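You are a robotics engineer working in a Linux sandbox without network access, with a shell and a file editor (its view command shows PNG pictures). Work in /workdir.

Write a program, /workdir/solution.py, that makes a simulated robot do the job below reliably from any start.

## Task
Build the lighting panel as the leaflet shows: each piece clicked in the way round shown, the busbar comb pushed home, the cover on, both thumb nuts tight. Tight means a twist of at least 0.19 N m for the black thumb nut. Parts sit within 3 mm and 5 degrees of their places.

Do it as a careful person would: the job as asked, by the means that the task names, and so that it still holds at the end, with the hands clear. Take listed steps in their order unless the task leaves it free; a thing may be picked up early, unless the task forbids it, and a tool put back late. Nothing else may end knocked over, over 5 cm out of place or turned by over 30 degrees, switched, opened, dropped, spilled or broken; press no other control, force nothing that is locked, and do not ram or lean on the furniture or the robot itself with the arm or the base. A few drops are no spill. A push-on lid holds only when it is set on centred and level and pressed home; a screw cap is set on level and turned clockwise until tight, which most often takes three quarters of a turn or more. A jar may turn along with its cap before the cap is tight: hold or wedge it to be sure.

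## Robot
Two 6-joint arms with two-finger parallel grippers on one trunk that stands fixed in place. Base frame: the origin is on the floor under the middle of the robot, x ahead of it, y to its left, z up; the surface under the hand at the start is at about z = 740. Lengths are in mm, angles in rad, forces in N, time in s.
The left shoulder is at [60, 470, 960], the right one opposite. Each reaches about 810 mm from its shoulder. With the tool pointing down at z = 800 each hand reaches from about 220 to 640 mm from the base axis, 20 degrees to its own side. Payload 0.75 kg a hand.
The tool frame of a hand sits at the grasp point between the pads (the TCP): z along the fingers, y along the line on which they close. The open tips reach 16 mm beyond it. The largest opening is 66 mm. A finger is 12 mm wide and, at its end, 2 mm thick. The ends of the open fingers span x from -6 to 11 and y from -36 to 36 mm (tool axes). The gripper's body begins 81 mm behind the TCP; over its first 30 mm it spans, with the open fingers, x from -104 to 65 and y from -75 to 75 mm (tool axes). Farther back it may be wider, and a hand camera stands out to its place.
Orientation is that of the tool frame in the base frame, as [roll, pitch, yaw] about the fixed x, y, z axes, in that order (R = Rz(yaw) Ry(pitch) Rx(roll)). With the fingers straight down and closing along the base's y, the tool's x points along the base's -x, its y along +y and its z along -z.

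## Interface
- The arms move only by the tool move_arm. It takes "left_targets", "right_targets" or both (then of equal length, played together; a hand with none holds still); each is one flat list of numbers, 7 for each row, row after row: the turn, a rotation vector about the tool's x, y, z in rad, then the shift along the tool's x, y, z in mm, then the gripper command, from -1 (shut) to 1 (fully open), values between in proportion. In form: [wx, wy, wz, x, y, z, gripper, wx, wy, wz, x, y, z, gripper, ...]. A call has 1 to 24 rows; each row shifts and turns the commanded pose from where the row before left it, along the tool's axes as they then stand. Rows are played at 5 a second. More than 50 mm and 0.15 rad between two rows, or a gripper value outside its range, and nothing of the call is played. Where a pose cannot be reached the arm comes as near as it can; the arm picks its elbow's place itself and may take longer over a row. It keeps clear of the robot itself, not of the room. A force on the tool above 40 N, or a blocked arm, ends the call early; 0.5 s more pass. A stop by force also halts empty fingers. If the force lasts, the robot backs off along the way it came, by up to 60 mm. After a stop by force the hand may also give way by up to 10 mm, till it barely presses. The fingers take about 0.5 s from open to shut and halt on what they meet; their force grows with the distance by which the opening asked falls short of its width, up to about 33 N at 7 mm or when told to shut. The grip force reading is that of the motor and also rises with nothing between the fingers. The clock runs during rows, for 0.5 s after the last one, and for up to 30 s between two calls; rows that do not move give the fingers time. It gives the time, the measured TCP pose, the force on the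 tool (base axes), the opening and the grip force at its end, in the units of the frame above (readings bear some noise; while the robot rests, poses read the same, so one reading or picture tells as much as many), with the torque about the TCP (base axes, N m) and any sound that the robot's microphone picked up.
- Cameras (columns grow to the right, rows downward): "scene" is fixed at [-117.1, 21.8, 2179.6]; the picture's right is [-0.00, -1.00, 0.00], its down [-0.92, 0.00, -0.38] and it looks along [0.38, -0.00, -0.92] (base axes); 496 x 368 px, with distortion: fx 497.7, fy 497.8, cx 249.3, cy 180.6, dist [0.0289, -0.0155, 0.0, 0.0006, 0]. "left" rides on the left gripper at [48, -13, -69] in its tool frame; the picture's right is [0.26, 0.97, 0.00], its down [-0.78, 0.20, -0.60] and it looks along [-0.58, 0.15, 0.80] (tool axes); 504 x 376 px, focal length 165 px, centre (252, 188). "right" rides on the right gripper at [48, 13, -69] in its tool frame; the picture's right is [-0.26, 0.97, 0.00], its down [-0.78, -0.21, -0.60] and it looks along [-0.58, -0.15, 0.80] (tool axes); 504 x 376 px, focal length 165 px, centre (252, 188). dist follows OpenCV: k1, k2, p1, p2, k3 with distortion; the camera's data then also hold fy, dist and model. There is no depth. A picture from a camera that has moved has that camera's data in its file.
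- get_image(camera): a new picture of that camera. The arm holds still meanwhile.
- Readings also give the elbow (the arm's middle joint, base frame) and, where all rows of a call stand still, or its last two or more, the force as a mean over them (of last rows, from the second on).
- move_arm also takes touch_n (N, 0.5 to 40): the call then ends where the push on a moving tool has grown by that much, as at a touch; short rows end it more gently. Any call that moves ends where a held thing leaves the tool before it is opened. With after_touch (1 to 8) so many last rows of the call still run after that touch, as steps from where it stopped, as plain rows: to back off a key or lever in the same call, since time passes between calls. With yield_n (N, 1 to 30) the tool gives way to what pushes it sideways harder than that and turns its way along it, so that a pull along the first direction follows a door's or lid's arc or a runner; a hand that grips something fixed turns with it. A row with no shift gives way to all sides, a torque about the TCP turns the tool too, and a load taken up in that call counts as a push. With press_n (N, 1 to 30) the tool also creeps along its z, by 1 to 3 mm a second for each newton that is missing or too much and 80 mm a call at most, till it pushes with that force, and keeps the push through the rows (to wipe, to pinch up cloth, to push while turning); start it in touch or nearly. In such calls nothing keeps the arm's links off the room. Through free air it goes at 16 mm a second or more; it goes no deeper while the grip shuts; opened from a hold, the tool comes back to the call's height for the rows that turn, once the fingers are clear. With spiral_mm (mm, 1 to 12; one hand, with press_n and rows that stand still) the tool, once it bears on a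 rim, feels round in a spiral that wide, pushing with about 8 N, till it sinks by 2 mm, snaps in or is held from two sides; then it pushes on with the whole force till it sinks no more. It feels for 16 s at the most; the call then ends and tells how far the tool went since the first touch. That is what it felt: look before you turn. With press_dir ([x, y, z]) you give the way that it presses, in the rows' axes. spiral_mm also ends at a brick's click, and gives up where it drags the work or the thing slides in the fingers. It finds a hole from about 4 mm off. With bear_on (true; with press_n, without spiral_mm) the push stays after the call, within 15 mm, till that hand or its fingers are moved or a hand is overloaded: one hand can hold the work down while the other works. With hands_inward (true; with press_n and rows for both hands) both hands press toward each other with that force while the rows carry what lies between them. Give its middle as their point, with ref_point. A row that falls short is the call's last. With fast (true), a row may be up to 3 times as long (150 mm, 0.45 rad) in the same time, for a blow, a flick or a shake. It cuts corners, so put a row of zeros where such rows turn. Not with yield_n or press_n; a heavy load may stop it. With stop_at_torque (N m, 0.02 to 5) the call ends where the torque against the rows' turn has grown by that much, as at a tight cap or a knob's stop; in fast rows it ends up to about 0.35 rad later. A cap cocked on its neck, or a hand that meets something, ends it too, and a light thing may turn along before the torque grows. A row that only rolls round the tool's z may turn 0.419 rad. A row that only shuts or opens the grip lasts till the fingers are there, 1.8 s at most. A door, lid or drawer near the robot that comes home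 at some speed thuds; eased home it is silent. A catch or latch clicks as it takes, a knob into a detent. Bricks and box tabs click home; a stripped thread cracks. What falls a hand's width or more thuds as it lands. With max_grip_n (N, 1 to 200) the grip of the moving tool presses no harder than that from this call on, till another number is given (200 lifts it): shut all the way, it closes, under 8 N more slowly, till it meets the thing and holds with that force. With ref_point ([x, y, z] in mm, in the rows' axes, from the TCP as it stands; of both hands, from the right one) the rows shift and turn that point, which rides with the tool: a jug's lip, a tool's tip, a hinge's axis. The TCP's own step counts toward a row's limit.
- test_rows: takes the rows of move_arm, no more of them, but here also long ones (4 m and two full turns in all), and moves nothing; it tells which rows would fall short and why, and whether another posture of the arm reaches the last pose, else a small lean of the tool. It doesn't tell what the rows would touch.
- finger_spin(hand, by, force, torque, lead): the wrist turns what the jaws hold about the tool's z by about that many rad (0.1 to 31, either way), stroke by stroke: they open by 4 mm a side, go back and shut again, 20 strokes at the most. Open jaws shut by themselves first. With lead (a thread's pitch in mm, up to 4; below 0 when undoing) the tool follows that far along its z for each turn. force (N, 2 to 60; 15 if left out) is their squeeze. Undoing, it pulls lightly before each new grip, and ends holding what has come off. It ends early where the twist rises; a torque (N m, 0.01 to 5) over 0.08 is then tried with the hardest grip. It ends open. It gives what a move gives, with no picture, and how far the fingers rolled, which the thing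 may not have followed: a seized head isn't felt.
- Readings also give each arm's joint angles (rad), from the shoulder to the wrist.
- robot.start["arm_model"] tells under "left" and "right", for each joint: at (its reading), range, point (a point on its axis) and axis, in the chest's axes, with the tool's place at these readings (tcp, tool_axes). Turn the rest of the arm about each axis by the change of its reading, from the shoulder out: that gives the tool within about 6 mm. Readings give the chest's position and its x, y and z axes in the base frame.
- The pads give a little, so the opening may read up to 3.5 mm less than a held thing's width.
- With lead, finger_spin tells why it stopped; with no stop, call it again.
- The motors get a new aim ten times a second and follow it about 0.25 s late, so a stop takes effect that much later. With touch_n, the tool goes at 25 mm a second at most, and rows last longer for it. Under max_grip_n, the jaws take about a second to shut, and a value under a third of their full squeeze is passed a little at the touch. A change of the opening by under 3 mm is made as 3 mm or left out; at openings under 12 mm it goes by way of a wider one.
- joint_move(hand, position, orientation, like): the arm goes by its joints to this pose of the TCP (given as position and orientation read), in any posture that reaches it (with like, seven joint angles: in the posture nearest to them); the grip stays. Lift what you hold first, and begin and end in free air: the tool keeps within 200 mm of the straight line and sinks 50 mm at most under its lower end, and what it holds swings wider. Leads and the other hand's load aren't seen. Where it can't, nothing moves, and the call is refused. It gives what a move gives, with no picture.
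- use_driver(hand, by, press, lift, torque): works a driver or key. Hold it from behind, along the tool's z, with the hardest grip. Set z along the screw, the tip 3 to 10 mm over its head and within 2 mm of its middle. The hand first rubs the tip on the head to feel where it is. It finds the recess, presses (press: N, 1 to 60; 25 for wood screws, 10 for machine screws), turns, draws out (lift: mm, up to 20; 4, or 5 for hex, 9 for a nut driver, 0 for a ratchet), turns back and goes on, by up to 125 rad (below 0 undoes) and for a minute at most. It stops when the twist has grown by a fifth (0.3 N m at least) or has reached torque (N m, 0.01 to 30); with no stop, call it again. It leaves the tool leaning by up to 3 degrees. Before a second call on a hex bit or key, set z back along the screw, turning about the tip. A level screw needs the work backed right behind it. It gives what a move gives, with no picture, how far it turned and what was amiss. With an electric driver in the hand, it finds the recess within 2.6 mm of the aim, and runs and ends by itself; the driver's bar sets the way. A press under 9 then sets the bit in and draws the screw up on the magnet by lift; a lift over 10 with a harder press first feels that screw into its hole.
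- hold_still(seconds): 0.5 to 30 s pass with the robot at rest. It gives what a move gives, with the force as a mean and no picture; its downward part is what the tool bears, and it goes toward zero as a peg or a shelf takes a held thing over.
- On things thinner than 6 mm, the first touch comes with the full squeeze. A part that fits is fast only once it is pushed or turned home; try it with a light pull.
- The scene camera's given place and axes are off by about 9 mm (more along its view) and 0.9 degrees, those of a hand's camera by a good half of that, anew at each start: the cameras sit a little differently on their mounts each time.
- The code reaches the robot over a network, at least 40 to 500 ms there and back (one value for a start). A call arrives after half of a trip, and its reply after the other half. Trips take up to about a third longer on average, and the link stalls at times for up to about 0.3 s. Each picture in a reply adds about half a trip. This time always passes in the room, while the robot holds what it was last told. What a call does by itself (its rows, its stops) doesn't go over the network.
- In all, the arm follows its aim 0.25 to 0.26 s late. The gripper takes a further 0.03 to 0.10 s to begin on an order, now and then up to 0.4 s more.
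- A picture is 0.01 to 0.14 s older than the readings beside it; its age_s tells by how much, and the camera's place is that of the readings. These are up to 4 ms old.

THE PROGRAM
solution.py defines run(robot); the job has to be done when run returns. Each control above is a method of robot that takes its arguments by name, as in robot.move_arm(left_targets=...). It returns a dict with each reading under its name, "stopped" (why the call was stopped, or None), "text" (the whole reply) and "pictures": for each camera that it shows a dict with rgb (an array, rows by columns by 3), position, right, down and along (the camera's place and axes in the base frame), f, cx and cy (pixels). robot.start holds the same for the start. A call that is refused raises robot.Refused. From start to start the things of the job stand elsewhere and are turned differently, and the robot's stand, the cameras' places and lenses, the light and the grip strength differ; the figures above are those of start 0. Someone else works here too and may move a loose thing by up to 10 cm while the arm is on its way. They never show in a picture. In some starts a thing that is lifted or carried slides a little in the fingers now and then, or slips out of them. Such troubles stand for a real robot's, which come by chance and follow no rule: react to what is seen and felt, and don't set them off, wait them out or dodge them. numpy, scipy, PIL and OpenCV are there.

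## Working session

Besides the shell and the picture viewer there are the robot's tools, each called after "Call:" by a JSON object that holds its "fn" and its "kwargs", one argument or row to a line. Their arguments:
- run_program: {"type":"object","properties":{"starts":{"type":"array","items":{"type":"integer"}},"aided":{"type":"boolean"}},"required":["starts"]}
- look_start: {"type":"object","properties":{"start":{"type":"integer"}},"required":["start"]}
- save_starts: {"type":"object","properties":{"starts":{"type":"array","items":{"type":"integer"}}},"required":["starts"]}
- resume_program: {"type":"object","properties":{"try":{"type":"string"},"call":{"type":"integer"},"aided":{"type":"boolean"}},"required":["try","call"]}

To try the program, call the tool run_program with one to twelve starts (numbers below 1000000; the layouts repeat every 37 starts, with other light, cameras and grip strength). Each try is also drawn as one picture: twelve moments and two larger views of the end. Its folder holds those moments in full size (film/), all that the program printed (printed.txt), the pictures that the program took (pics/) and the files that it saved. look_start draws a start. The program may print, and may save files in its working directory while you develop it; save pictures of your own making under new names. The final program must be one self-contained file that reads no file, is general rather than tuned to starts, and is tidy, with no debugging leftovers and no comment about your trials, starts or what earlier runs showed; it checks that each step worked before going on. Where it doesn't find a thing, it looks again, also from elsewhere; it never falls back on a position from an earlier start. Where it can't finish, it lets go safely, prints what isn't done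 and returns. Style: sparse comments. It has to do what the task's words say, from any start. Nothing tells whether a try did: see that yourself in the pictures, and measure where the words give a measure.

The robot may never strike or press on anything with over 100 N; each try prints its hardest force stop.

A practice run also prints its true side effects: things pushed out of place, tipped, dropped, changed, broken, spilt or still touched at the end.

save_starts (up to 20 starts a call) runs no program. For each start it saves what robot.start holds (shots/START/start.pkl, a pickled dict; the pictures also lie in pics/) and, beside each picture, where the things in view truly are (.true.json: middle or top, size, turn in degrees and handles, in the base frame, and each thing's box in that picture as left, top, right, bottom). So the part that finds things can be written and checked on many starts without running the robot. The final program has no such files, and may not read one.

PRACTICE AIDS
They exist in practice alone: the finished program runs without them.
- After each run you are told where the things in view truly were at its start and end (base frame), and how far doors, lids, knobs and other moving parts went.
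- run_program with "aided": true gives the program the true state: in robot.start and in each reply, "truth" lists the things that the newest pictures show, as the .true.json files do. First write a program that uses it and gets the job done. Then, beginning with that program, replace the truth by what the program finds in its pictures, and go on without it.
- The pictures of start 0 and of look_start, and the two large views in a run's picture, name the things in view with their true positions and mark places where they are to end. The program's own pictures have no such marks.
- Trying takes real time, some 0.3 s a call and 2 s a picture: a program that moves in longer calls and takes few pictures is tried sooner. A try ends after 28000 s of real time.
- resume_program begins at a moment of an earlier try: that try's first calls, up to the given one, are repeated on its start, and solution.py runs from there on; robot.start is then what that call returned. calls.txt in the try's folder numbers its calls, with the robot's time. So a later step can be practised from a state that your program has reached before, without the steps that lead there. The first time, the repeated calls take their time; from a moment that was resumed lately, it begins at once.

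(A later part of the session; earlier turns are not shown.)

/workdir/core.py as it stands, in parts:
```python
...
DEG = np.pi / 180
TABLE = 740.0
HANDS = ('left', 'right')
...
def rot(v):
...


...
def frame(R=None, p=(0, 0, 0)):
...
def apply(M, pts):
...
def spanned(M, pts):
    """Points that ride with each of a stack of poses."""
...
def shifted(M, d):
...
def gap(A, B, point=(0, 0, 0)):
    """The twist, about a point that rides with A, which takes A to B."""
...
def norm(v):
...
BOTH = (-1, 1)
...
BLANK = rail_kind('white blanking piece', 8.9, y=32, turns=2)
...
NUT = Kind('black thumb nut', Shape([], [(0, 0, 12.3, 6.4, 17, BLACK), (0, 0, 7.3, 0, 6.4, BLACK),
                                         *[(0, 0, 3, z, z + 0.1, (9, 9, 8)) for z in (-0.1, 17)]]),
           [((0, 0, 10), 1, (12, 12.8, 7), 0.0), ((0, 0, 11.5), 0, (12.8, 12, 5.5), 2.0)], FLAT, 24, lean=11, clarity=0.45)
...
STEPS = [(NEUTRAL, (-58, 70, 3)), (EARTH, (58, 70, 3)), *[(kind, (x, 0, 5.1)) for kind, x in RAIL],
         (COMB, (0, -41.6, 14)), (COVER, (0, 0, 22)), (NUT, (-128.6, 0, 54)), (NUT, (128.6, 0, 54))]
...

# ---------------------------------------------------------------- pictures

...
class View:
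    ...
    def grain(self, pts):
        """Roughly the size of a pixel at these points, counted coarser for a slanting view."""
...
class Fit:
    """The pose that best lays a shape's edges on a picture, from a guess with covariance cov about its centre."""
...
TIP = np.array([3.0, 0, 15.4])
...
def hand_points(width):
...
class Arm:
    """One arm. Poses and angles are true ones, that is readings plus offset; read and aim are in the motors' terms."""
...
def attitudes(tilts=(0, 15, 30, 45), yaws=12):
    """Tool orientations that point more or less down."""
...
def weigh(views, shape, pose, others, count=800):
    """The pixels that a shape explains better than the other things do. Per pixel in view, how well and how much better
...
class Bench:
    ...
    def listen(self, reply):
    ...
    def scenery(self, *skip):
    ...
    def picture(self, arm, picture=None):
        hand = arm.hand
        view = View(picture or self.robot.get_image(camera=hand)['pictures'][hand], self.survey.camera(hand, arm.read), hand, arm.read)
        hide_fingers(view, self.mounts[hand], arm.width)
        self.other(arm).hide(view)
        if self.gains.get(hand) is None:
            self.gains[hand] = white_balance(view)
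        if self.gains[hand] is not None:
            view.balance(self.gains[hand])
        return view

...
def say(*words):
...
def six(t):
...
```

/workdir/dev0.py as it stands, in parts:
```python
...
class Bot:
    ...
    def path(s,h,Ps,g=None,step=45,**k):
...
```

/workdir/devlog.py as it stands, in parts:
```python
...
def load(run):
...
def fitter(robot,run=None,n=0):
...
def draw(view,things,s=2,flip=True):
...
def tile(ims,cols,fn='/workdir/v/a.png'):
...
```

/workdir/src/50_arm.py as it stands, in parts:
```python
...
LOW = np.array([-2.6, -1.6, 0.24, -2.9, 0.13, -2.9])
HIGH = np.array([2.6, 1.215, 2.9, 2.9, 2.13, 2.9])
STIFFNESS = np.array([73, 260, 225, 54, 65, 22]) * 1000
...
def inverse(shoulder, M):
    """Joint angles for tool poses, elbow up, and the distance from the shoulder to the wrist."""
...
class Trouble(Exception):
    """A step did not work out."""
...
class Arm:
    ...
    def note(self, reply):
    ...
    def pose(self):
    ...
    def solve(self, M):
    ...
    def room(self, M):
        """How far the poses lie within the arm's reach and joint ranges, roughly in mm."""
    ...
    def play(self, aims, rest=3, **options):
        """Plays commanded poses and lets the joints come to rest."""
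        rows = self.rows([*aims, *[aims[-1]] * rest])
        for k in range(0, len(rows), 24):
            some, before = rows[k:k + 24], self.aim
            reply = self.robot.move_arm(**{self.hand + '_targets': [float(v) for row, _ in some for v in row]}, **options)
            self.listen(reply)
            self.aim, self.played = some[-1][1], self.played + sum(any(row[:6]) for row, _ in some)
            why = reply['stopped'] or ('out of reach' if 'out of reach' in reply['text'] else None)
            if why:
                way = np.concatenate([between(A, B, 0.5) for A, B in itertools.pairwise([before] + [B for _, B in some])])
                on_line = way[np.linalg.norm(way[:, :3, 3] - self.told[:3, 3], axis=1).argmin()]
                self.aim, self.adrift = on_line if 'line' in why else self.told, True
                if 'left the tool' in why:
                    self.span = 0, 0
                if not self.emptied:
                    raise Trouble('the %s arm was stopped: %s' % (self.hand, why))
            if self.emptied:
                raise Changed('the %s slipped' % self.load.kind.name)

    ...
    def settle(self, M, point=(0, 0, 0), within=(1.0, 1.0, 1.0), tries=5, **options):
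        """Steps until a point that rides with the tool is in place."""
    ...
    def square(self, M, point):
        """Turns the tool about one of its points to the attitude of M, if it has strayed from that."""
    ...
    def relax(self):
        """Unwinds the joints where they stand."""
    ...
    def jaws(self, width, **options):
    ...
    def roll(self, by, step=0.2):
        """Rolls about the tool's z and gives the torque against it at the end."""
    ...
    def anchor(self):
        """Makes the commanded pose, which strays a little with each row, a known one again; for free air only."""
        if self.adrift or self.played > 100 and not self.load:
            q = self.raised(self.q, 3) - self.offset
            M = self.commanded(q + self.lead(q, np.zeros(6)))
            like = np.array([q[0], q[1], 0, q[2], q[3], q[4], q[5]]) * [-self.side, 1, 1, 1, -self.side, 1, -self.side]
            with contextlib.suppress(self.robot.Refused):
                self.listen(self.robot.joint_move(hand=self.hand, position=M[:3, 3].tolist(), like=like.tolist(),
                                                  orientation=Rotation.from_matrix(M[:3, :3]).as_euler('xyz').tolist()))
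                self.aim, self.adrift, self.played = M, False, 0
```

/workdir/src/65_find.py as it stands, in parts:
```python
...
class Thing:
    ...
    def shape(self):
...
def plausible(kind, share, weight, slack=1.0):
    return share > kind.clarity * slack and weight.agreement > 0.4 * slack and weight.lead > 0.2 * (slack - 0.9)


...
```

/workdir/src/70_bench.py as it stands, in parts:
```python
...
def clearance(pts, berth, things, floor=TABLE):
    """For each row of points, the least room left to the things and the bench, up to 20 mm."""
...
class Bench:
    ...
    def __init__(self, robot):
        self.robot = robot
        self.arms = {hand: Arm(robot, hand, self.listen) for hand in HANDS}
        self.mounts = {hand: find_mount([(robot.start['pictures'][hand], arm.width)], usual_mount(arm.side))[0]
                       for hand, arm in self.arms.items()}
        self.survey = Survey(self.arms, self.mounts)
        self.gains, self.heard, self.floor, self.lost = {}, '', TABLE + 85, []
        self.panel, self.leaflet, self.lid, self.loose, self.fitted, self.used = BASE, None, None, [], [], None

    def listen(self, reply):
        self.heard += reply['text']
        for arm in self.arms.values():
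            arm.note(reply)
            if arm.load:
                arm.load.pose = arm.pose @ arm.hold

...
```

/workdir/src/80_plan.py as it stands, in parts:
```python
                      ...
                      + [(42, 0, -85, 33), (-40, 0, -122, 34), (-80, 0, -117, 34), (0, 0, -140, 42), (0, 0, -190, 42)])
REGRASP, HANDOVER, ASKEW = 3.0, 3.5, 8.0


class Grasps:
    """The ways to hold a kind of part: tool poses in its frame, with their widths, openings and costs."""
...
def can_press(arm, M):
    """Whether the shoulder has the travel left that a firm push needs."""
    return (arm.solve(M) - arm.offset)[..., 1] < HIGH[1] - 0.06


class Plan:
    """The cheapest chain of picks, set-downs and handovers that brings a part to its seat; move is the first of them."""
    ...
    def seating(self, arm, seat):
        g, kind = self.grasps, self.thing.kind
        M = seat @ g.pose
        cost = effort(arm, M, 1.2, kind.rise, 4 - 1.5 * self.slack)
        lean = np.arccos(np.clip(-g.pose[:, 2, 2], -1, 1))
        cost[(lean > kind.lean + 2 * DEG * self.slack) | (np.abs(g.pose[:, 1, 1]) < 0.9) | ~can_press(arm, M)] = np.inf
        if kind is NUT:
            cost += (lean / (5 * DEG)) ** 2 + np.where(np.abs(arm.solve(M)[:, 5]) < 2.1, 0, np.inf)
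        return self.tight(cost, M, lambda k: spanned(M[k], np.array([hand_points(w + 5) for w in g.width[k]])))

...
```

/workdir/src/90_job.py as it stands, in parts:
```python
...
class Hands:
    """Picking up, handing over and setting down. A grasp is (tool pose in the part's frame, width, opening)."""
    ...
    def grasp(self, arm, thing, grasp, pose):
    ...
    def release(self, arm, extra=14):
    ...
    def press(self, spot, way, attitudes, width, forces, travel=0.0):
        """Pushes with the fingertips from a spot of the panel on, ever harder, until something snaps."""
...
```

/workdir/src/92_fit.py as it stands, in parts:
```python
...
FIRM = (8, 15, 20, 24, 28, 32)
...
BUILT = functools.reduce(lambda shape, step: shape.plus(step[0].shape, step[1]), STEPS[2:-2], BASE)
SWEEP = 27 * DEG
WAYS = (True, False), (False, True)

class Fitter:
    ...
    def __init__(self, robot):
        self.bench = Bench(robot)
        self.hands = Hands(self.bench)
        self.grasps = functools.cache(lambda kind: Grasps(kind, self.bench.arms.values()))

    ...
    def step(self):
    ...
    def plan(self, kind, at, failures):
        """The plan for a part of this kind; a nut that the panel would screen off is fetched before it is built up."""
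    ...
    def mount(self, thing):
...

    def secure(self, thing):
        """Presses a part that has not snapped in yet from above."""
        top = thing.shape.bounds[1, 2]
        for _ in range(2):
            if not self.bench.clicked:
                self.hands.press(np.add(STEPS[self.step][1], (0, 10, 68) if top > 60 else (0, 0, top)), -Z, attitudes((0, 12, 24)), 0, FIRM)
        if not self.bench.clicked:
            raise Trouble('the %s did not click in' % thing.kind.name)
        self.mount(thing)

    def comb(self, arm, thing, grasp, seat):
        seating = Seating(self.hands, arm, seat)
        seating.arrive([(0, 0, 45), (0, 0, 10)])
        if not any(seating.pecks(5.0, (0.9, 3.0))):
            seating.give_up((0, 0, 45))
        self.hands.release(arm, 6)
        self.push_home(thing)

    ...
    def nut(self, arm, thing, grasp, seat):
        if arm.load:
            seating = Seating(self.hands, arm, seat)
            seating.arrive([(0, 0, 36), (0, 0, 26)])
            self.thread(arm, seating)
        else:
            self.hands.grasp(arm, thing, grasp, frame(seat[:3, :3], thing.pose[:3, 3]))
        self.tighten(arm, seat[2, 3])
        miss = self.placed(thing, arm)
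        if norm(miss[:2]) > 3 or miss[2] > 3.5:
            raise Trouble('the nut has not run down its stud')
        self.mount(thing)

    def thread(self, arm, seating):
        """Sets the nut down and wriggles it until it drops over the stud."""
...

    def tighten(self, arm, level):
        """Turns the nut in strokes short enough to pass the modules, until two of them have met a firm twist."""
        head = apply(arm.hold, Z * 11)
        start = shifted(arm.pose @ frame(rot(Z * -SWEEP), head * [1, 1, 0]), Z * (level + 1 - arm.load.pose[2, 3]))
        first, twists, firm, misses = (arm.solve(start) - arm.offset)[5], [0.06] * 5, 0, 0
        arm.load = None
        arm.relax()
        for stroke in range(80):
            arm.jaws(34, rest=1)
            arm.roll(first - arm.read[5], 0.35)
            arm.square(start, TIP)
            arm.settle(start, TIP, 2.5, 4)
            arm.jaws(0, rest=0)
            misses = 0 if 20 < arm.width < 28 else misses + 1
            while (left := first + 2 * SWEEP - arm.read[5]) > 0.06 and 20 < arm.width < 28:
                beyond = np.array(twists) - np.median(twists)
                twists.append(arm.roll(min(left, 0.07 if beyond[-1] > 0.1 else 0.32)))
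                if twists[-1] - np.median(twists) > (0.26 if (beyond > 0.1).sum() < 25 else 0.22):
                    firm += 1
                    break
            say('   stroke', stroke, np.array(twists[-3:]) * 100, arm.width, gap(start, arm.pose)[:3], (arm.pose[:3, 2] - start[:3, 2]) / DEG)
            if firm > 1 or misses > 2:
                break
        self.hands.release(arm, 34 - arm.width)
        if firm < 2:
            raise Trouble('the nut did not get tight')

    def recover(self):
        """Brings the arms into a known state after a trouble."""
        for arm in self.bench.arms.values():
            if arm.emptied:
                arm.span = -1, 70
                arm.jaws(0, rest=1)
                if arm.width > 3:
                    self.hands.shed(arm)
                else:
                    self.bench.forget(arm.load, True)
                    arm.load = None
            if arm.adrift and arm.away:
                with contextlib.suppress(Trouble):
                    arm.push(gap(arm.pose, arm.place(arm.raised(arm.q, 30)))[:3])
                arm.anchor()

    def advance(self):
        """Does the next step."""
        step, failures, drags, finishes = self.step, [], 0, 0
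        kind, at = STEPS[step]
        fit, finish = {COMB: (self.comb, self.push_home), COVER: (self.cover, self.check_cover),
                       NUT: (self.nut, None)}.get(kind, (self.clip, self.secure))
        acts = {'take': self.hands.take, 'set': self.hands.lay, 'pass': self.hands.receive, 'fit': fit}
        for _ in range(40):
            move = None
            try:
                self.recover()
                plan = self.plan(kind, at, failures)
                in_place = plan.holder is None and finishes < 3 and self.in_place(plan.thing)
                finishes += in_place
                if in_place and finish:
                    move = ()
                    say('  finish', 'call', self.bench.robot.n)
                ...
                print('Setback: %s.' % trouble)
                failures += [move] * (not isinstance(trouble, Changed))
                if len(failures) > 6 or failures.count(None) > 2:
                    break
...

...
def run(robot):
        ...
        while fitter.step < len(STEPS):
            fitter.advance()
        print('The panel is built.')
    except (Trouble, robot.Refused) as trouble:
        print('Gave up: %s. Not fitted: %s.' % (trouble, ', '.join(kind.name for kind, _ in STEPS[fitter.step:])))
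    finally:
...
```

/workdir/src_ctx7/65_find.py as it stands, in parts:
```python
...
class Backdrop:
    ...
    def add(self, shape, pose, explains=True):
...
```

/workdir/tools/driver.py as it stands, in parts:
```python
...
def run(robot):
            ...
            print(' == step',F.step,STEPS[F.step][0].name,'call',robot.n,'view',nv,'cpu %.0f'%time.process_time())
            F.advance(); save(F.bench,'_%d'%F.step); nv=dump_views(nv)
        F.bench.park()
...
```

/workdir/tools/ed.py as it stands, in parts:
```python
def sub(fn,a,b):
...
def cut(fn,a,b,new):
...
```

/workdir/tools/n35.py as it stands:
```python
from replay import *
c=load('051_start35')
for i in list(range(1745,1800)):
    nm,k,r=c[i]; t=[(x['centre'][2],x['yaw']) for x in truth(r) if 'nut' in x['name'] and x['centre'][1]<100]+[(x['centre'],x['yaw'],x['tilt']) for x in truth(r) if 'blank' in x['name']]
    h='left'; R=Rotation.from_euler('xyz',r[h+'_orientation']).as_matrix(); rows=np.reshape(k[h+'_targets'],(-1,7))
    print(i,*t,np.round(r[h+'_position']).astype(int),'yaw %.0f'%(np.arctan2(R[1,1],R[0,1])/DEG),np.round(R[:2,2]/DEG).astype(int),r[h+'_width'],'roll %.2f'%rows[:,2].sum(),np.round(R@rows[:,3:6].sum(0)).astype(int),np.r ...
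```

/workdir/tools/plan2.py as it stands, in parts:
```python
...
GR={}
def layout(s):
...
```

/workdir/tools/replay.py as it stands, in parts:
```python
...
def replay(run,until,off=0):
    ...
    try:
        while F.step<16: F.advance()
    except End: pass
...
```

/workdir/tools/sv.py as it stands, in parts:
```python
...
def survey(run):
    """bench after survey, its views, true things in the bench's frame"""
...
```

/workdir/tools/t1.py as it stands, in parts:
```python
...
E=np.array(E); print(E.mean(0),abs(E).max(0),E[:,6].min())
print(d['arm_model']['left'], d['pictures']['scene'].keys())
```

```bash
cd /workdir/tools && export OMP_NUM_THREADS=1 OPENBLAS_NUM_THREADS=1; cp ../core.py /tmp/core_now.py; cmp ../core.py ../core_051.py; cat > b35.py <<'E'
from replay import *
import io,contextlib,pickle
with contextlib.redirect_stdout(io.StringIO()): F=replay('051_start35',499)
b=F.bench; c=load('051_start35'); ims=[]
th=[t for t in b.loose if t.kind is BLANK][0]; print(th.middle,th.grain,th.looks)
V=[]
for i in range(500,506):
    nm,k,r=c[i]; b.listen(r)
    if nm=='get_image':
        h=k['camera']; v=b.picture(b.arms[h],r['pictures'][h]); V.append(v)
        fit=Fit(v,th.shape,th.pose,th.doubt,b.scenery(th)); print(i,h,fit.share,weigh([v],th.shape,fit.pose,b.scenery(th)),six(fit.twist),v.grain(th.middle))
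        ims+=[draw(v,[],1),draw(v,[(th.shape,fit.pose)],1)]
for i in range(464,474):
    nm,k,r=c[i]
    if nm=='get_image': pass
    elif 'left_position' in r: print(i,nm,r['left_position'],r['left_ft_force'],r['left_width'],r['text'][:0])
tile(ims[:4]+[cv2.resize(cv2.imread('../runs/051_start35/views/%03d.jpg'%k),(504,376)) for k in (58,66)],2)
E
python b35.py
```

```text
[ 430.93 -111.2   774.  ] 0.7984513795681561 1
504 right 0.6470840020932261 Weight(gain=np.float64(-486.7880518616371), agreement=np.float64(0.5208767990753016), lead=np.float64(-0.10204468050538616), shown=np.float64(0.9997904153704704)) [-1.03 -2.4  -1.41 -0.02  0.11 -0.56] 0.9374467861163994
465 move_arm [595.1, 200.0, 815.6] [-9.0, 5.5, 0.3] 66.0 
467 move_arm [596.9, 203.8, 774.8] [-5.0, 3.2, 1.5] 58.8 
468 move_arm [605.3, 204.4, 779.3] [-18.7, 9.3, 5.4] 58.8 
469 move_arm [600.2, 207.0, 757.9] [2.2, -1.2, 0.7] 58.8 
470 move_arm [606.8, 203.4, 781.0] [-10.1, 4.4, 4.9] 58.8 
471 move_arm [606.7, 203.4, 781.0] [-10.3, 6.4, 4.9] 58.8 
472 move_arm [595.8, 201.1, 801.4] [11.4, -6.1, -1.9] 58.8 
473 move_arm [562.2, 167.3, 902.4] [9.5, -6.1, 0.1] 58.8 
```

View /workdir/v/a.png

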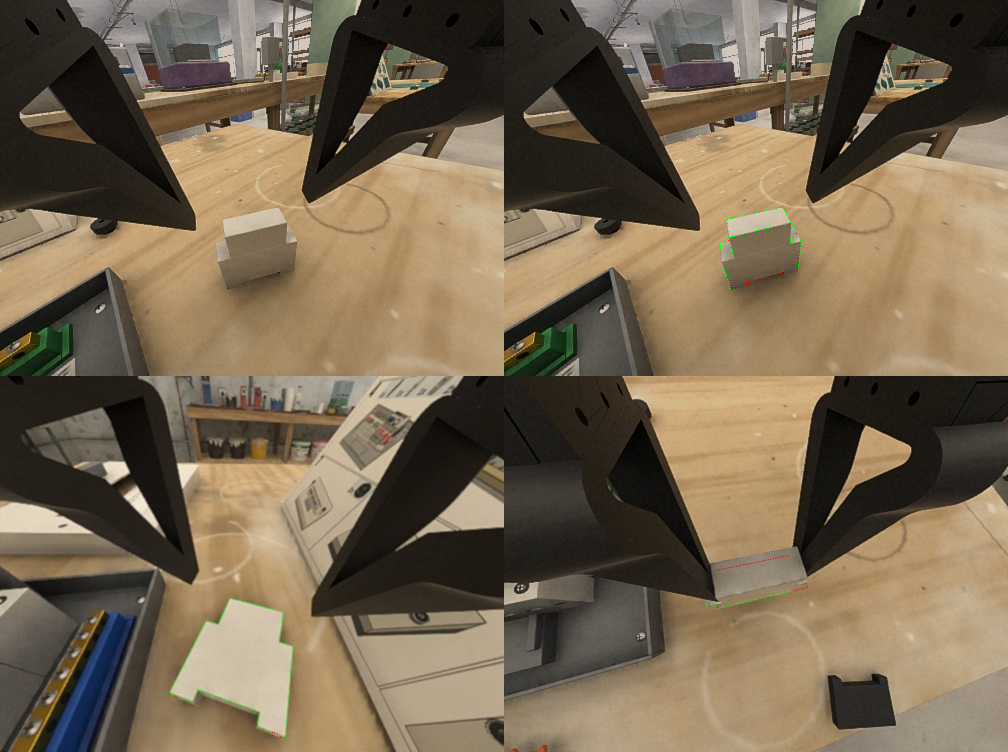

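```bash
cd /workdir/tools && export OMP_NUM_THREADS=1 OPENBLAS_NUM_THREADS=1; cat > b35.py <<'E'
from replay import *
import io,contextlib,core
np.set_printoptions(precision=2,suppress=True,linewidth=170)
o=Arm.nudge
def nudge(s,goal,point,**k):
    a0=s.aim; r0=s.read; m0=goal-apply(s.pose,point)
    o(s,goal,point,**k)
    if s.robot.n>=467: print(s.robot.n,'miss',m0,'->',goal-apply(s.pose,point),'aim shift',(s.aim-a0)[:3,3],'\n   read',s.read/DEG,'lag',(inverse(s.shoulder,s.aim)[0]-s.read)/DEG,'span',inverse(s.shoulder,s.aim)[1].round(1),'\n   learnt',s.learnt[0]/DEG,s.learnt[1]/DEG,file=sys.stderr)
Arm.nudge=nudge
with contextlib.redirect_stdout(io.StringIO()): F=replay('051_start35',472)
c=load('051_start35')
for i in range(467,472): print(c[i][2]['text'][:200].replace('\n',' '), np.array(c[i][2]['left_joint angles'])/DEG)
E
python b35.py
```

```text
time_s: 1048.5 left_position: [596.9, 203.8, 774.8] left_orientation: [-3.116, 0.126, -2.06] left_ft_force: [-5.0, 3.2, 1.5] left_mean force: [-4.31, 2.18, 1.7] left_torque: [-0.01, 0.03, -0.03] left_ [28.71 66.29  0.   33.98 -7.28 78.5  92.02]
time_s: 1050.0 left_position: [605.3, 204.4, 779.3] left_orientation: [-3.091, 0.125, -2.047] left_ft_force: [-18.7, 9.3, 5.4] left_mean force: [-17.02, 8.97, 4.0] left_torque: [-0.05, -0.02, 0.05] le [28.3  67.32  0.   31.11 -7.28 79.01 92.02]
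time_s: 1051.6 left_position: [600.2, 207.0, 757.9] left_orientation: [-3.109, 0.124, -2.052] left_ft_force: [2.2, -1.2, 0.7] left_mean force: [1.13, -0.4, 1.49] left_torque: [0.02, 0.05, -0.06] left_ [28.3  68.01  0.   33.8  -7.28 76.49 92.19]
time_s: 1053.1 left_position: [606.8, 203.4, 781.0] left_orientation: [-3.084, 0.124, -2.044] left_ft_force: [-10.1, 4.4, 4.9] left_mean force: [-13.05, 7.33, 4.83] left_torque: [0.05, 0.04, 0.04] lef [28.3  67.32  0.   30.71 -7.28 78.9  92.3 ]
time_s: 1054.3 left_position: [606.7, 203.4, 781.0] left_orientation: [-3.084, 0.124, -2.044] left_ft_force: [-10.3, 6.4, 4.9] left_mean force: [-10.81, 5.95, 4.66] left_torque: [0.05, 0.04, -0.02] le [28.42 67.32  0.   30.71 -7.28 78.9  92.3 ]468 miss [  2.76   2.77 -14.68] -> [ -5.86   2.4  -18.95] aim shift [  5.31   1.52 -10.44] 
   read [-28.34  67.2   31.25   7.34  78.85 -92.12] lag [ 0.26  0.72 -0.49 -0.06 -0.33  0.21] span 597.1 
   learnt [ 0.13 -0.62  0.37 -0.01 -0.69 -0.11] [ 0.08 -0.2   0.69 -0.01 -0.49 -0.03]
469 miss [ -5.86   2.4  -18.95] -> [-0.52 -0.29  2.31] aim shift [-5.05 -1.72 -7.67] 
   read [-28.32  67.98  33.8    7.33  76.54 -92.24] lag [-0.13 -1.21  0.77  0.05 -0.6  -0.4 ] span 593.3 
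   learnt [ 0.07 -0.62  0.37 -0.01 -0.62 -0.14] [ 0.08 -0.42  0.84 -0.01 -0.49 -0.03]
470 miss [-0.52 -0.29  2.31] -> [ -7.44   3.46 -20.58] aim shift [ 3.06 -2.53  7.27] 
   read [-28.34  67.33  30.67   7.3   78.92 -92.23] lag [-0.19  0.77 -0.2   0.01 -0.23 -0.12] span 597.3 
   learnt [ 0.03  0.07  0.54 -0.01 -0.62 -0.14] [ 0.08 -0.    0.84 -0.01 -0.44 -0.03]
```

```bash
cd /workdir/tools && export OMP_NUM_THREADS=1 OPENBLAS_NUM_THREADS=1; cat > lim.py <<'E'
from replay import *
np.set_printoptions(precision=2,suppress=True,linewidth=170)
rec=[]
for f in sorted(glob.glob('/workdir/runs/051_start*')):
    run=os.path.basename(f); c=load(run)
    if not rec: print([j['range'] for j in c[0][2]['arm_model']['left']['joints']] if 'joints' in c[0][2]['arm_model']['left'] else c[0][2]['arm_model']['left'])
    for h in HANDS:
        arm=Arm(type('R',(),{'start':c[0][2]}),h,None); aim=arm.aim
        for i,(nm,k,r) in enumerate(c[1:],1):
            arm.note(r)
            if nm=='joint_move' and k['hand']==h: aim=frame(Rotation.from_euler('xyz',k['orientation']).as_matrix(),k['position'])
            if h+'_targets' in k:
                rows=np.reshape(k[h+'_targets'],(-1,7))
                for w in rows: aim=aim@frame(rot(w[:3]),w[3:6])
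                if r['stopped'] or 'out of reach' in r['text']: aim=arm.told; print(run,i,r['text'][-150:].replace('\n',' '))
                q,span=inverse(arm.shoulder,aim); rec.append((q[1]/DEG,arm.read[1]/DEG,q[2]/DEG,arm.read[2]/DEG,span,norm((aim-arm.told)[:3,3])))
    del c
R=np.array(rec)
for lo in range(56,73):
    k=(R[:,0]>=lo)&(R[:,0]<lo+1)
    if k.any(): print(lo,k.sum(),'lag sh',np.percentile(R[k,0]-R[k,1],[5,50,95]),'el',np.percentile(R[k,2]-R[k,3],[5,50,95]),'max read',R[k,1].max().round(2))
for lo in range(580,606,2):
    k=(R[:,4]>=lo)&(R[:,4]<lo+2)
    if k.any(): print('span',lo,k.sum(),'lag sh',np.percentile(R[k,0]-R[k,1],[5,50,95]),'el',np.percentile(R[k,2]-R[k,3],[5,50,95]))
E
python lim.py | cut -c1-400
```

```text
{'at': [0.92031, 0.36914, 0.0, 1.26048, 0.00157, 1.53676, 0.91735], 'range': [[-3.05433, 3.05433], [-1.81514, 1.22173], [0.0, 0.0], [0.03491, 3.10669], [-3.05433, 3.05433], [-1.8326, 2.19911], [-3.05433, 3.05433]], 'point': [[60.0, 470.0, -48.0], [60.0, 470.0, 0.0], [60.0, 470.0, 0.0], [159.2, 339.7, 258.3], [280.1, 180.8, 246.6], [340.5, 101.3, 240.7], [338.8, 103.3, 136.0]], 'axis': [[0.0, 0.0, 
051_start26 61 0, 0.0, 0.0], [0.0, 1.0, 0.0], [0.0, 0.0, 1.0]] stopped in row 6 (left hand): the held thing left the tool; the commanded pose is now the measured one
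051_start27 887 0, 0.0, 0.0], [0.0, 1.0, 0.0], [0.0, 0.0, 1.0]] stopped in row 4 (left hand): the held thing left the tool; the commanded pose is now the measured one
051_start35 1670 , 0.0, 0.0], [0.0, 1.0, 0.0], [0.0, 0.0, 1.0]] stopped in row 7 (right hand): the held thing left the tool; the commanded pose is now the measured one
051_start6 624 0, 0.0, 0.0], [0.0, 1.0, 0.0], [0.0, 0.0, 1.0]] stopped in row 5 (left hand): the held thing left the tool; the commanded pose is now the measured one
051_start7 531 , 0.0, 1.0]] stops so far: 1 stopped in row 5 (left hand): the arm was blocked (hand on something outside); the commanded pose is now the measured one
051_start7 575 , 1.0, 0.0], [0.0, 0.0, 1.0]] stops so far: 1 stopped in row 24 (right hand): the held thing left the tool; the commanded pose is now the measured one
56 190 lag sh [-1.89 -0.87  0.02] el [-1.43 -0.7   0.25] max read 59.74
57 607 lag sh [-2.06 -1.1  -0.4 ] el [-1.51 -0.82  0.21] max read 61.52
58 161 lag sh [-1.67 -0.91  1.39] el [-1.69 -0.62  0.97] max read 61.74
59 289 lag sh [-2.26 -1.43  0.53] el [-1.25 -0.4   0.81] max read 62.49
60 171 lag sh [-1.86 -1.19  1.48] el [-1.33 -0.43  1.35] max read 63.54
61 51 lag sh [-2.23 -0.65  1.91] el [-1.57 -0.45  1.3 ] max read 64.45
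62 45 lag sh [-2.4  -0.84  1.76] el [-1.62 -0.4   1.19] max read 65.95
63 31 lag sh [-2.97 -1.04  0.15] el [-1.43 -0.29  0.53] max read 67.02
64 24 lag sh [-1.52 -0.61 -0.2 ] el [-1.57 -0.92  0.18] max read 66.53
65 22 lag sh [-1.59 -0.65  0.61] el [-1.91 -0.38  0.82] max read 67.0
66 12 lag sh [-1.36 -0.05  1.88] el [-1.65 -0.12  1.53] max read 68.0
67 12 lag sh [-0.85  0.25  2.59] el [-1.62 -0.24  1.6 ] max read 68.21
68 14 lag sh [-0.55  0.68  2.7 ] el [-1.68 -0.27  1.91] max read 68.66
69 3 lag sh [2.92 3.43 4.11] el [1.96 2.3  2.31] max read 66.28
span 580 355 lag sh [-1.95 -1.24 -0.52] el [-1.32 -0.62  0.01]
span 582 69 lag sh [-2.42 -1.13  0.86] el [-1.52 -0.76  0.73]
span 584 52 lag sh [-2.48 -0.8   0.58] el [-1.41 -0.65  0.3 ]
span 586 309 lag sh [-1.79 -0.98 -0.4 ] el [-1.64 -1.03 -0.06]
span 588 297 lag sh [-2.12 -1.36 -0.74] el [-1.37 -0.64  0.17]
span 590 137 lag sh [-1.93 -1.33 -0.71] el [-1.59 -0.61  0.64]
span 592 213 lag sh [-2.29 -1.48 -0.33] el [-1.13 -0.44  0.52]
span 594 119 lag sh [-1.95 -1.4  -0.72] el [-1.35 -0.44  0.29]
span 596 17 lag sh [-3.02 -0.61  0.78] el [-2.01 -1.   -0.03]
span 598 6 lag sh [-0.69 -0.52  1.67] el [-1.89 -1.06 -0.46]
span 600 1 lag sh [-1.85 -1.85 -1.85] el [-1.33 -1.33 -1.33]
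```

```bash
cd /workdir && cat > /tmp/e2.py <<'E'
import sys; sys.path.insert(0,'/workdir/tools')
from ed import *
sub('src/50_arm.py',"2.6, 1.215, 2.9","2.6, 1.175, 2.9")
sub('src/65_find.py',"""    return share > kind.clarity * slack and weight.agreement > 0.4 * slack and weight.lead > 0.2 * (slack - 0.9)
""","""    lead = weight.lead + max(share - kind.clarity, 0) * (slack < 0.7)
    return share > kind.clarity * slack and weight.agreement > 0.4 * slack and lead > 0.2 * (slack - 0.9)
""")
B='src/70_bench.py'
sub(B,"""        self.heard += reply['text']
""","""        self.heard += reply['text']
        self.clicks += reply['text'].count('snap') - reply['text'].count('pop')
""")
sub(B,"self.gains, self.heard, self.floor, self.lost = {}, '', TABLE + 85, []","self.gains, self.heard, self.clicks, self.floor, self.lost = {}, '', 0, TABLE + 85, []")
P='src/80_plan.py'
sub(P,"< HIGH[1] - 0.06\n",'''< HIGH[1] - 0.02


def sweep_room(M, sweep, things):
    """The room that fingers, open round a nut, have when rolled both ways from these poses."""
    return np.min([clearance(spanned(M @ frame(rot(Z * s * sweep)), hand_points(34)), 0.0, things) for s in BOTH], axis=0)
''')
sub(P,"REGRASP, HANDOVER, ASKEW = 3.0, 3.5, 8.0\n","REGRASP, HANDOVER, ASKEW = 3.0, 3.5, 8.0\nSWEEP, TRIM = 27 * DEG, 3 * DEG\n")
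sub(P,"""np.abs(arm.solve(M)[:, 5]) < 2.1, 0, np.inf)
""","""np.abs(arm.solve(M)[:, 5]) < 2.3, 0, np.inf)
            cost += np.maximum(3 - sweep_room(M, SWEEP, self.things[:1]), 0) / 3
""")
T='src/92_fit.py'
sub(T,"SWEEP = 27 * DEG\n","CLIPPED = 12\n")
cut(T,"    def secure(self","    def comb(self",'''    def thumb(self, kind, at):
        top = kind.shape.bounds[1, 2]
        self.hands.press(np.add(at, (0, 10, 68) if top > 60 else (0, 0, top)), -Z, attitudes((0, 12, 24)), 0, FIRM)

    def secure(self, thing):
        """Presses a part that has not snapped in yet from above."""
        for _ in range(2):
            if not self.bench.clicked:
                self.thumb(*STEPS[self.step])
        if not self.bench.clicked:
            raise Trouble('the %s did not click in' % thing.kind.name)
        self.mount(thing)

    def mend(self):
        """Presses the parts again, the nearest to the newest first, while fewer are heard to be in than should be."""
        clipped, newest = STEPS[:min(self.step, CLIPPED)], STEPS[self.step - 1][1]
        for kind, at in sorted(clipped, key=lambda step: norm(np.subtract(step[1], newest))):
            if self.bench.clicks + self.unclipped < len(clipped):
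                with contextlib.suppress(Trouble):
                    self.recover()
                    self.thumb(kind, at)
        self.unclipped, self.bench.heard = max(len(clipped) - self.bench.clicks, 0), ''

''')
sub(T,"        self.hands = Hands(self.bench)\n","        self.hands, self.unclipped = Hands(self.bench), 0\n")
sub(T,"""            self.thread(arm, seating)
        else:
            self.hands.grasp(arm, thing, grasp, frame(seat[:3, :3], thing.pose[:3, 3]))
        self.tighten(arm, seat[2, 3])
""","""            self.thread(arm, seating)
            self.tighten(arm, seating.seat[:3, 3])
        else:
            self.hands.grasp(arm, thing, grasp, frame(seat[:3, :3], thing.pose[:3, 3]))
            self.tighten(arm, np.r_[thing.pose[:2, 3], seat[2, 3]])
""")
sub(T,"miss[2] > 3.5:\n            raise Trouble('the nut has","miss[2] > 2.8:\n            raise Trouble('the nut has")
cut(T,"    def tighten(self","    def recover(self",'''    def tighten(self, arm, foot):
        """Turns the nut in strokes short enough to pass the modules, until two in a row meet a firm twist.
        Near a stroke's end that may be a finger on a module, so the second one must come early."""
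        base, R = self.bench.survey.base, arm.pose[:3, :3]
        middle = frame(R, foot + Z * 8.5 - R[:, 2] * TIP[2])
        panel = [(self.bench.panel, shifted(base, foot - apply(base, STEPS[self.step][1])))]
        sweep = next((s for s in SWEEP - np.arange(4) * TRIM if sweep_room(middle[None], s, panel)[0] > 3.2), SWEEP - 4 * TRIM)
        centre, twists = (arm.solve(middle) - arm.offset)[5], [0.06] * 5
        firm = tight = misses = turned = 0
        arm.load = None
        arm.relax()
        while not tight and misses < 3 and turned < 48:
            arm.jaws(34, rest=1)
            drag = -arm.roll(centre - sweep - arm.read[5], 0.35)
            sweep = max(sweep - TRIM * (drag > np.median(twists) + 0.17), 4 * TRIM)
            start = middle @ frame(rot(Z * -sweep))
            arm.square(start, TIP)
            arm.settle(start, TIP, 2.5, 3)
            arm.jaws(0, rest=0)
            misses, turned = 0 if 20 < arm.width < 28 else misses + 1, turned + 2 * sweep - 0.14
            before, firm = firm, self.stroke(arm, centre + sweep, twists, firm)
            say('   stroke', turned / 6.28, sweep / DEG, drag, np.array(twists[-3:]) * 100, arm.width, gap(start, arm.pose)[:3],
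                (arm.read[5] - centre) / DEG)
            early = arm.read[5] < centre + 10 * DEG
            tight, sweep = before and firm and early, max(sweep - TRIM * (firm and not early), 4 * TRIM)
        self.hands.release(arm, 34 - arm.width)
        if not tight:
            raise Trouble('the nut did not get tight')

    def stroke(self, arm, end, twists, slow):
        """Rolls the wrist on to an angle, noting the twists; true if it stopped at one well above the wrist's own friction."""
        while (left := end - arm.read[5]) > 0.06 and 20 < arm.width < 28:
            beyond = np.array(twists) - np.median(twists)
            twists.append(arm.roll(min(left, 0.07 if slow or beyond[-1] > 0.1 else 0.32)))
            if twists[-1] - np.median(twists) > (0.26 if (beyond > 0.1).sum() < 25 else 0.22):
                return True
        return False

''')
sub(T,"step, failures, drags, finishes = self.step, [], 0, 0","step, failures, changes, drags, finishes = self.step, [], [], 0, 0")
sub(T,"plan = self.plan(kind, at, failures)\n","plan = self.plan(kind, at, failures + changes[2:])\n")
sub(T,"                failures += [move] * (not isinstance(trouble, Changed))\n","                (changes if isinstance(trouble, Changed) else failures).append(move)\n")
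sub(T,"""            fitter.advance()
        print('The panel is built.')
""","""            fitter.advance()
            fitter.mend()
        print('All parts are on, but not all are clicked in.' if fitter.unclipped else 'The panel is built.')
""")
sub('tools/driver.py',"F.advance(); save","F.advance(); F.mend(); save")
sub('tools/replay.py',"while F.step<16: F.advance()","while F.step<16: F.advance(); F.mend()")
E
python /tmp/e2.py && ./build.sh && sed -n 30,42p devlog.py && cat > tools/nutplan.py <<'E'
from plan2 import *
seen=set()
for s in range(37):
    xy=tuple(np.round(pickle.load(open('/workdir/lay2.pkl','rb'))[s][0]))
    if xy in seen: continue
    seen.add(xy); b=layout(s); g=GR[NUT]=GR.get(NUT) or Grasps(NUT,b.arms.values()); base=b.survey.base
    b.panel=BUILT; b.lid=frame(p=STEPS[13][1]); b.fitted=[k for k,_ in STEPS[:14]]; b.loose=[t for t in b.loose if t.kind is NUT]; out=[]
    for _,at in STEPS[14:]:
        p=Plan(b,b.loose[0],g,base@frame(p=at))
        for a,arm in enumerate(p.arms):
            k=p.seated[a].argmin()
            if np.isinf(p.seated[a,k]): out.append('-'); continue
            M=p.seats[p.seat_of[a,k]]@g.pose[k]; R=M[:3,:3]; mid=frame(R,apply(base,at)+Z*8.5-R[:,2]*TIP[2])
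            out.append('%s c%.1f t%.0f r%.0f q6 %.1f room %.1f'%(arm.hand[0],p.seated[a,k],np.arccos(min(1,-M[2,2]))/DEG,arm.room(M),arm.solve(M)[5],sweep_room(mid[None],SWEEP,[(BUILT,base)])[0]))
    print(s,np.array(xy),' | '.join(out))
E
cd tools; export OMP_NUM_THREADS=1 OPENBLAS_NUM_THREADS=1; python nutplan.py
```

```text
def save(b,tag=''):
    with open(f'state_{b.robot.n:04d}{tag}.pkl','wb') as f: P(f).dump(b)
def fitter(robot,run=None,n=0):
    F=core.Fitter.__new__(core.Fitter)
    if run is None: F.__init__(robot); return F
    b=F.bench=restore(run,n,robot); F.hands=core.Hands(b); F.grasps=core.functools.cache(lambda kind: core.Grasps(kind,b.arms.values()))
    if b.used is None: b.open_up()
    b.panel=core.BASE
    b.lid=None
    for k,at in core.STEPS[:F.step]:
        if k is core.COVER: b.lid=core.frame(p=at)
        else: b.panel=b.panel.plus(k.shape,at)
    return F
0 [475.  75.] l c0.1 t0 r94 q6 1.0 room 4.2 | - | - | r c1.7 t0 r10 q6 -0.8 room 4.6
1 [425. 125.] l c0.1 t0 r78 q6 1.0 room 4.2 | - | l c3.4 t5 r15 q6 0.7 room -1.1 | r c1.9 t5 r20 q6 -0.7 room 6.0
4 [425.  75.] l c0.1 t0 r84 q6 0.9 room 4.2 | - | - | r c0.2 t0 r44 q6 -0.7 room 4.6
7 [425.  25.] l c0.1 t0 r91 q6 0.9 room 4.2 | - | - | r c0.1 t0 r81 q6 -0.8 room 4.6
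11 [425. 225.] l c0.1 t0 r70 q6 1.3 room 4.2 | - | l c0.7 t0 r75 q6 0.8 room 0.8 | -
12 [425. 175.] l c0.1 t0 r74 q6 1.1 room 4.2 | - | l c0.9 t0 r39 q6 0.7 room 0.8 | -
14 [375. -25.] l c0.1 t0 r92 q6 0.7 room 4.2 | - | - | r c0.1 t0 r83 q6 -0.8 room 4.6
16 [425. -75.] l c0.2 t0 r44 q6 0.7 room 4.2 | - | - | r c0.1 t0 r84 q6 -0.9 room 4.6
22 [ 425. -175.] - | r c1.0 t0 r39 q6 -0.7 room 0.7 | - | r c0.1 t0 r74 q6 -1.1 room 4.6
29 [475. 175.] l c0.1 t0 r83 q6 1.2 room 4.2 | - | l c3.1 t5 r18 q6 0.8 room -1.1 | -
32 [375.  75.] l c0.1 t0 r76 q6 0.9 room 4.2 | - | l c6.7 t10 r19 q6 0.6 room -1.8 | r c0.1 t0 r76 q6 -0.6 room 4.6
```

```bash
cd /workdir && cat > /tmp/e3.py <<'E'
import sys; sys.path.insert(0,'/workdir/tools')
from ed import *
sub('src/80_plan.py',"np.abs(arm.solve(M)[:, 5]) < 2.3, 0, np.inf)","np.abs(arm.solve(M) - arm.offset)[:, 5] < 2.54, 0, np.inf)")
sub('src/92_fit.py',"""        sweep = next((s for s in SWEEP - np.arange(4) * TRIM if sweep_room(middle[None], s, panel)[0] > 3.2), SWEEP - 4 * TRIM)
        centre, twists = (arm.solve(middle) - arm.offset)[5], [0.06] * 5
""","""        centre, twists, sweep = (arm.solve(middle) - arm.offset)[5], [0.06] * 5, SWEEP
        while sweep > 5.5 * TRIM and (sweep_room(middle[None], sweep, panel)[0] < 3.2 or abs(centre) + sweep > 2.93):
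            sweep -= TRIM
""")
sub('devlog.py',"F.hands=core.Hands(b);","F.hands=core.Hands(b); F.unclipped=0; b.clicks=getattr(b,'clicks',min(len(b.fitted),12));")
E
python /tmp/e3.py && ./build.sh; cd tools; export OMP_NUM_THREADS=1 OPENBLAS_NUM_THREADS=1; python nutplan.py; python plan7.py 3 6 7 10 13 22 29 33 35; for s in 3 6 7 10 26 27; do grep -h -A1 "drag True\|drag False" ../runs/051_start$s/log.txt | cut -c1-120; grep -h -A3 "dragged" ../runs/051_start$s/log.txt | grep -v dragged | cut -c1-100; done; grep -h "near" ../runs/051_start*/log.txt | python -c "
import sys,re,numpy as np
a=np.array([[float(x) for x in re.findall(r'-?\d+\.?\d*',l)[:7]] for l in sys.stdin]); e=np.linalg.norm(a[:,1:4],axis=1); print(len(a),np.percentile(e,[50,90,99]),np.sort(e)[-6:])"; grep -n -B12 -A8 "blocked" ../runs/051_start7/log.txt | cut -c1-140;  grep -n -B14 -A3 "slipped" ../runs/051_start7/log.txt | cut -c1-140
```

```text
0 [475.  75.] l c0.1 t0 r94 q6 1.0 room 4.2 | - | - | r c1.7 t0 r10 q6 -0.8 room 4.6
1 [425. 125.] l c0.1 t0 r78 q6 1.0 room 4.2 | - | l c2.3 t5 r15 q6 -2.5 room 3.4 | r c1.9 t5 r20 q6 -0.7 room 6.0
4 [425.  75.] l c0.1 t0 r84 q6 0.9 room 4.2 | - | - | r c0.2 t0 r44 q6 -0.7 room 4.6
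7 [425.  25.] l c0.1 t0 r91 q6 0.9 room 4.2 | - | - | r c0.1 t0 r81 q6 -0.8 room 4.6
11 [425. 225.] l c0.1 t0 r70 q6 1.3 room 4.2 | - | l c0.1 t0 r53 q6 -2.4 room 4.6 | -
12 [425. 175.] l c0.1 t0 r74 q6 1.1 room 4.2 | - | l c0.3 t0 r39 q6 -2.4 room 4.6 | -
14 [375. -25.] l c0.1 t0 r92 q6 0.7 room 4.2 | - | - | r c0.1 t0 r83 q6 -0.8 room 4.6
16 [425. -75.] l c0.2 t0 r44 q6 0.7 room 4.2 | - | - | r c0.1 t0 r84 q6 -0.9 room 4.6
22 [ 425. -175.] - | r c0.3 t0 r39 q6 2.4 room 4.2 | - | r c0.1 t0 r74 q6 -1.1 room 4.6
29 [475. 175.] l c0.1 t0 r83 q6 1.2 room 4.2 | - | l c2.0 t5 r18 q6 -2.3 room 3.4 | -
32 [375.  75.] l c0.1 t0 r76 q6 0.9 room 4.2 | - | l c6.7 t10 r19 q6 0.6 room -1.8 | r c0.1 t0 r76 q6 -0.6 room 4.6
3 [425 125] 1:dragHinf 9:draginf 30s
6 [425 125]  31s
7 [425  25] 0:dragHinf 20s
10 [475  75] 2:dragHinf 2:hard0.3/13.9 3:hard0.2/13.8 22s
13 [475  75]  21s
29 [475 175] 0:dragHinf 13:dragHinf 15:NONE(01) 86s
22 [ 425 -175] 0:dragHinf 12:hard2.2/17.5 106s
35 [425 125] 10:dragHinf 88s
33 [425 125] 2:hard2.0/16.2 91s
   drag True [-80.   0.   0.] [-0.8 -0.7  4.3 -0.   0.2  0.1] [-9.8  1.   2.7]
   dragged [-80.1   0.8   4.3  -0.1   0.2   0.1] [ 7.6  0.6 -2.3]
--
   drag False [  -0. -120.    0.] [-0.4 -0.6  1.8 -0.  -0.1  0.1] [-3.4 -2.6  7.1]
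   dragged [  -0.1 -124.     2.6    0.     0.1   -0.1] [4.  5.4 3.7]
  takeL passR passL fitL 327 cost 10.29 call 114 tilt 0.0 room 26.88
   look 0.49 [3766.     0.8    0.8    1. ] [ 0.2 -0.5 -1.3 -0.   0.  -0.3] inf
   near 15 [ 0.3 -0.1 -0.8 -0.   0.7 -0. ] [0. 0. 0. 0. 0. 0.]
--
  takeR setR takeR fitR 217 cost 7.69 call 446 tilt 15.0 room 9.57
   look 0.81 [10064.8     0.9     0.9     1. ] [ 0.2  0.3  1.   0.1  0.2 -0.1] 93.11
   near 27 [-0.   0.7  1.4  0.1 -0.   0.1] [0. 0. 0. 0. 0. 0.]
   drag True [-43.3  25.    0. ] [ 0.5  0.8  3.6  0.1  0.3 -0.3] [-8.4  5.4  3. ]
   dragged [-43.2  26.9   2.9   0.    0.5  -0.2] [ 6.9 -4.  -3.9]
  takeL passR passL fitL 237 cost 10.77 call 49 tilt 30.0 room 23.38
   look 0.44 [2353.4    0.7    0.6    1. ] [ 0.1 -0.7  0.1 -0.   0.  -0.1] inf
   near 15 [ 0.1  0.1 -0.1  0.2  0.1 -0.5] [0. 0. 0. 0. 0. 0.]
   drag True [ 21.7 -12.5   0. ] [-0.3 -0.6  3.5  0.5  0.1 -0.2] [-4.5  7.   2.7]
   dragged [ 22.5 -11.4   3.9   0.5  -0.   -0.3] [-4.7 10.   1.9]
  takeR setR takeR passL setL takeL fitL 3 cost 14.24 call 187 tilt 0.0 room 48.94
   look 0.8 [11257.9     0.9     0.8     1. ] [-18.1   8.4  -0.6  -0.1   0.    0.1] 195.89
   near 24 [ 0.2  0.4 -0.3  0.1 -0.1  0. ] [0. 0. 0. 0. 0. 0.]
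   drag True [-43.3  25.    0. ] [-1.6  0.1  2.3  0.2  0.3  0.3] [-9.7  1.8  0.2]
   dragged [-45.9  24.7   2.8   0.1   0.6   0. ] [ 7.7 -0.7 -2.2]
  takeL passR passL fitL 325 cost 10.94 call 133 tilt 0.0 room 21.05
   look 0.53 [1906.8    0.7    0.7    1. ] [ 0.2 -0.9 -0.4 -0.1  0.1  0.3] inf
   near 15 [ 0.1 -0.6 -0.   0.3  1.  -0.2] [0. 0. 0. 0. 0. 0.]
225 [0.84852814 1.25698051 2.72160233] [ 1.98494332  2.19544984  2.310844    2.85131549  4.54862617 22.16686717]
351-   hover [ 0.  0. 25.] [ 0.4  0.2 24.6 -0.   0.2  0. ]
352-   nudged [-1.5 -0.6 19.3 -0.   0.3  0. ]
353-   bear 1.5 [ 0.   0.  14.3] [-1.6 -0.9 10.4 -0.2  0.4 -0.1] [ 2.  -1.5  0. ]
354-   bear 1.5 [0.  0.  5.4] [-1.9 -1.   2.5 -0.2  0.4  0. ] [ 0.9 -1.1  0.2]
355-   bear 1.5 [ 0.   0.  -2.5] [-0.6 -0.2  0.  -0.   0.1  0. ] [-0.1  0.2  8.4]
356-   placed 0.61 0.61 0.61 [19862.1     0.8     0.6     0.3] [-0.7 -0.3 -0.2  0.3 -0.2  0.1]
357- == step 14 black thumb nut call 562 view 77 cpu 94
358-  takeR setR takeL fitL 155 cost 4.72 call 562 tilt 5.0 room 70.87
359-   look 0.62 [434.5   0.7   0.6   1. ] [ 0.7  0.6 -0.1 -0.   0.   0. ] inf
360-   near 15 [0.5 0.3 0.6 0.1 0.2 0.1] [0. 0. 0. 0. 0. 0.]
361-   in width 24.1 25.6
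362-   held 0.57 0.59 0.57 [-0.2 -0.6 -1.1 -0.  -0.  -0. ] 24.1 inf
363-  setR takeL fitL 260 cost 4.11 call 574 tilt 4.92 room 37.35
364-  trouble at call 575
365:Setback: the black thumb nut slipped.
366-   forget black thumb nut [264.7  -4.5 778.7]
367-  takeL fitL 153 cost 0.67 call 584 tilt 0.0 room 36.51
368-   look 0.63 [723.5   0.8   0.8   1. ] [ 0.6  0.2 -0.1 -0.   0.   0.2] inf
```

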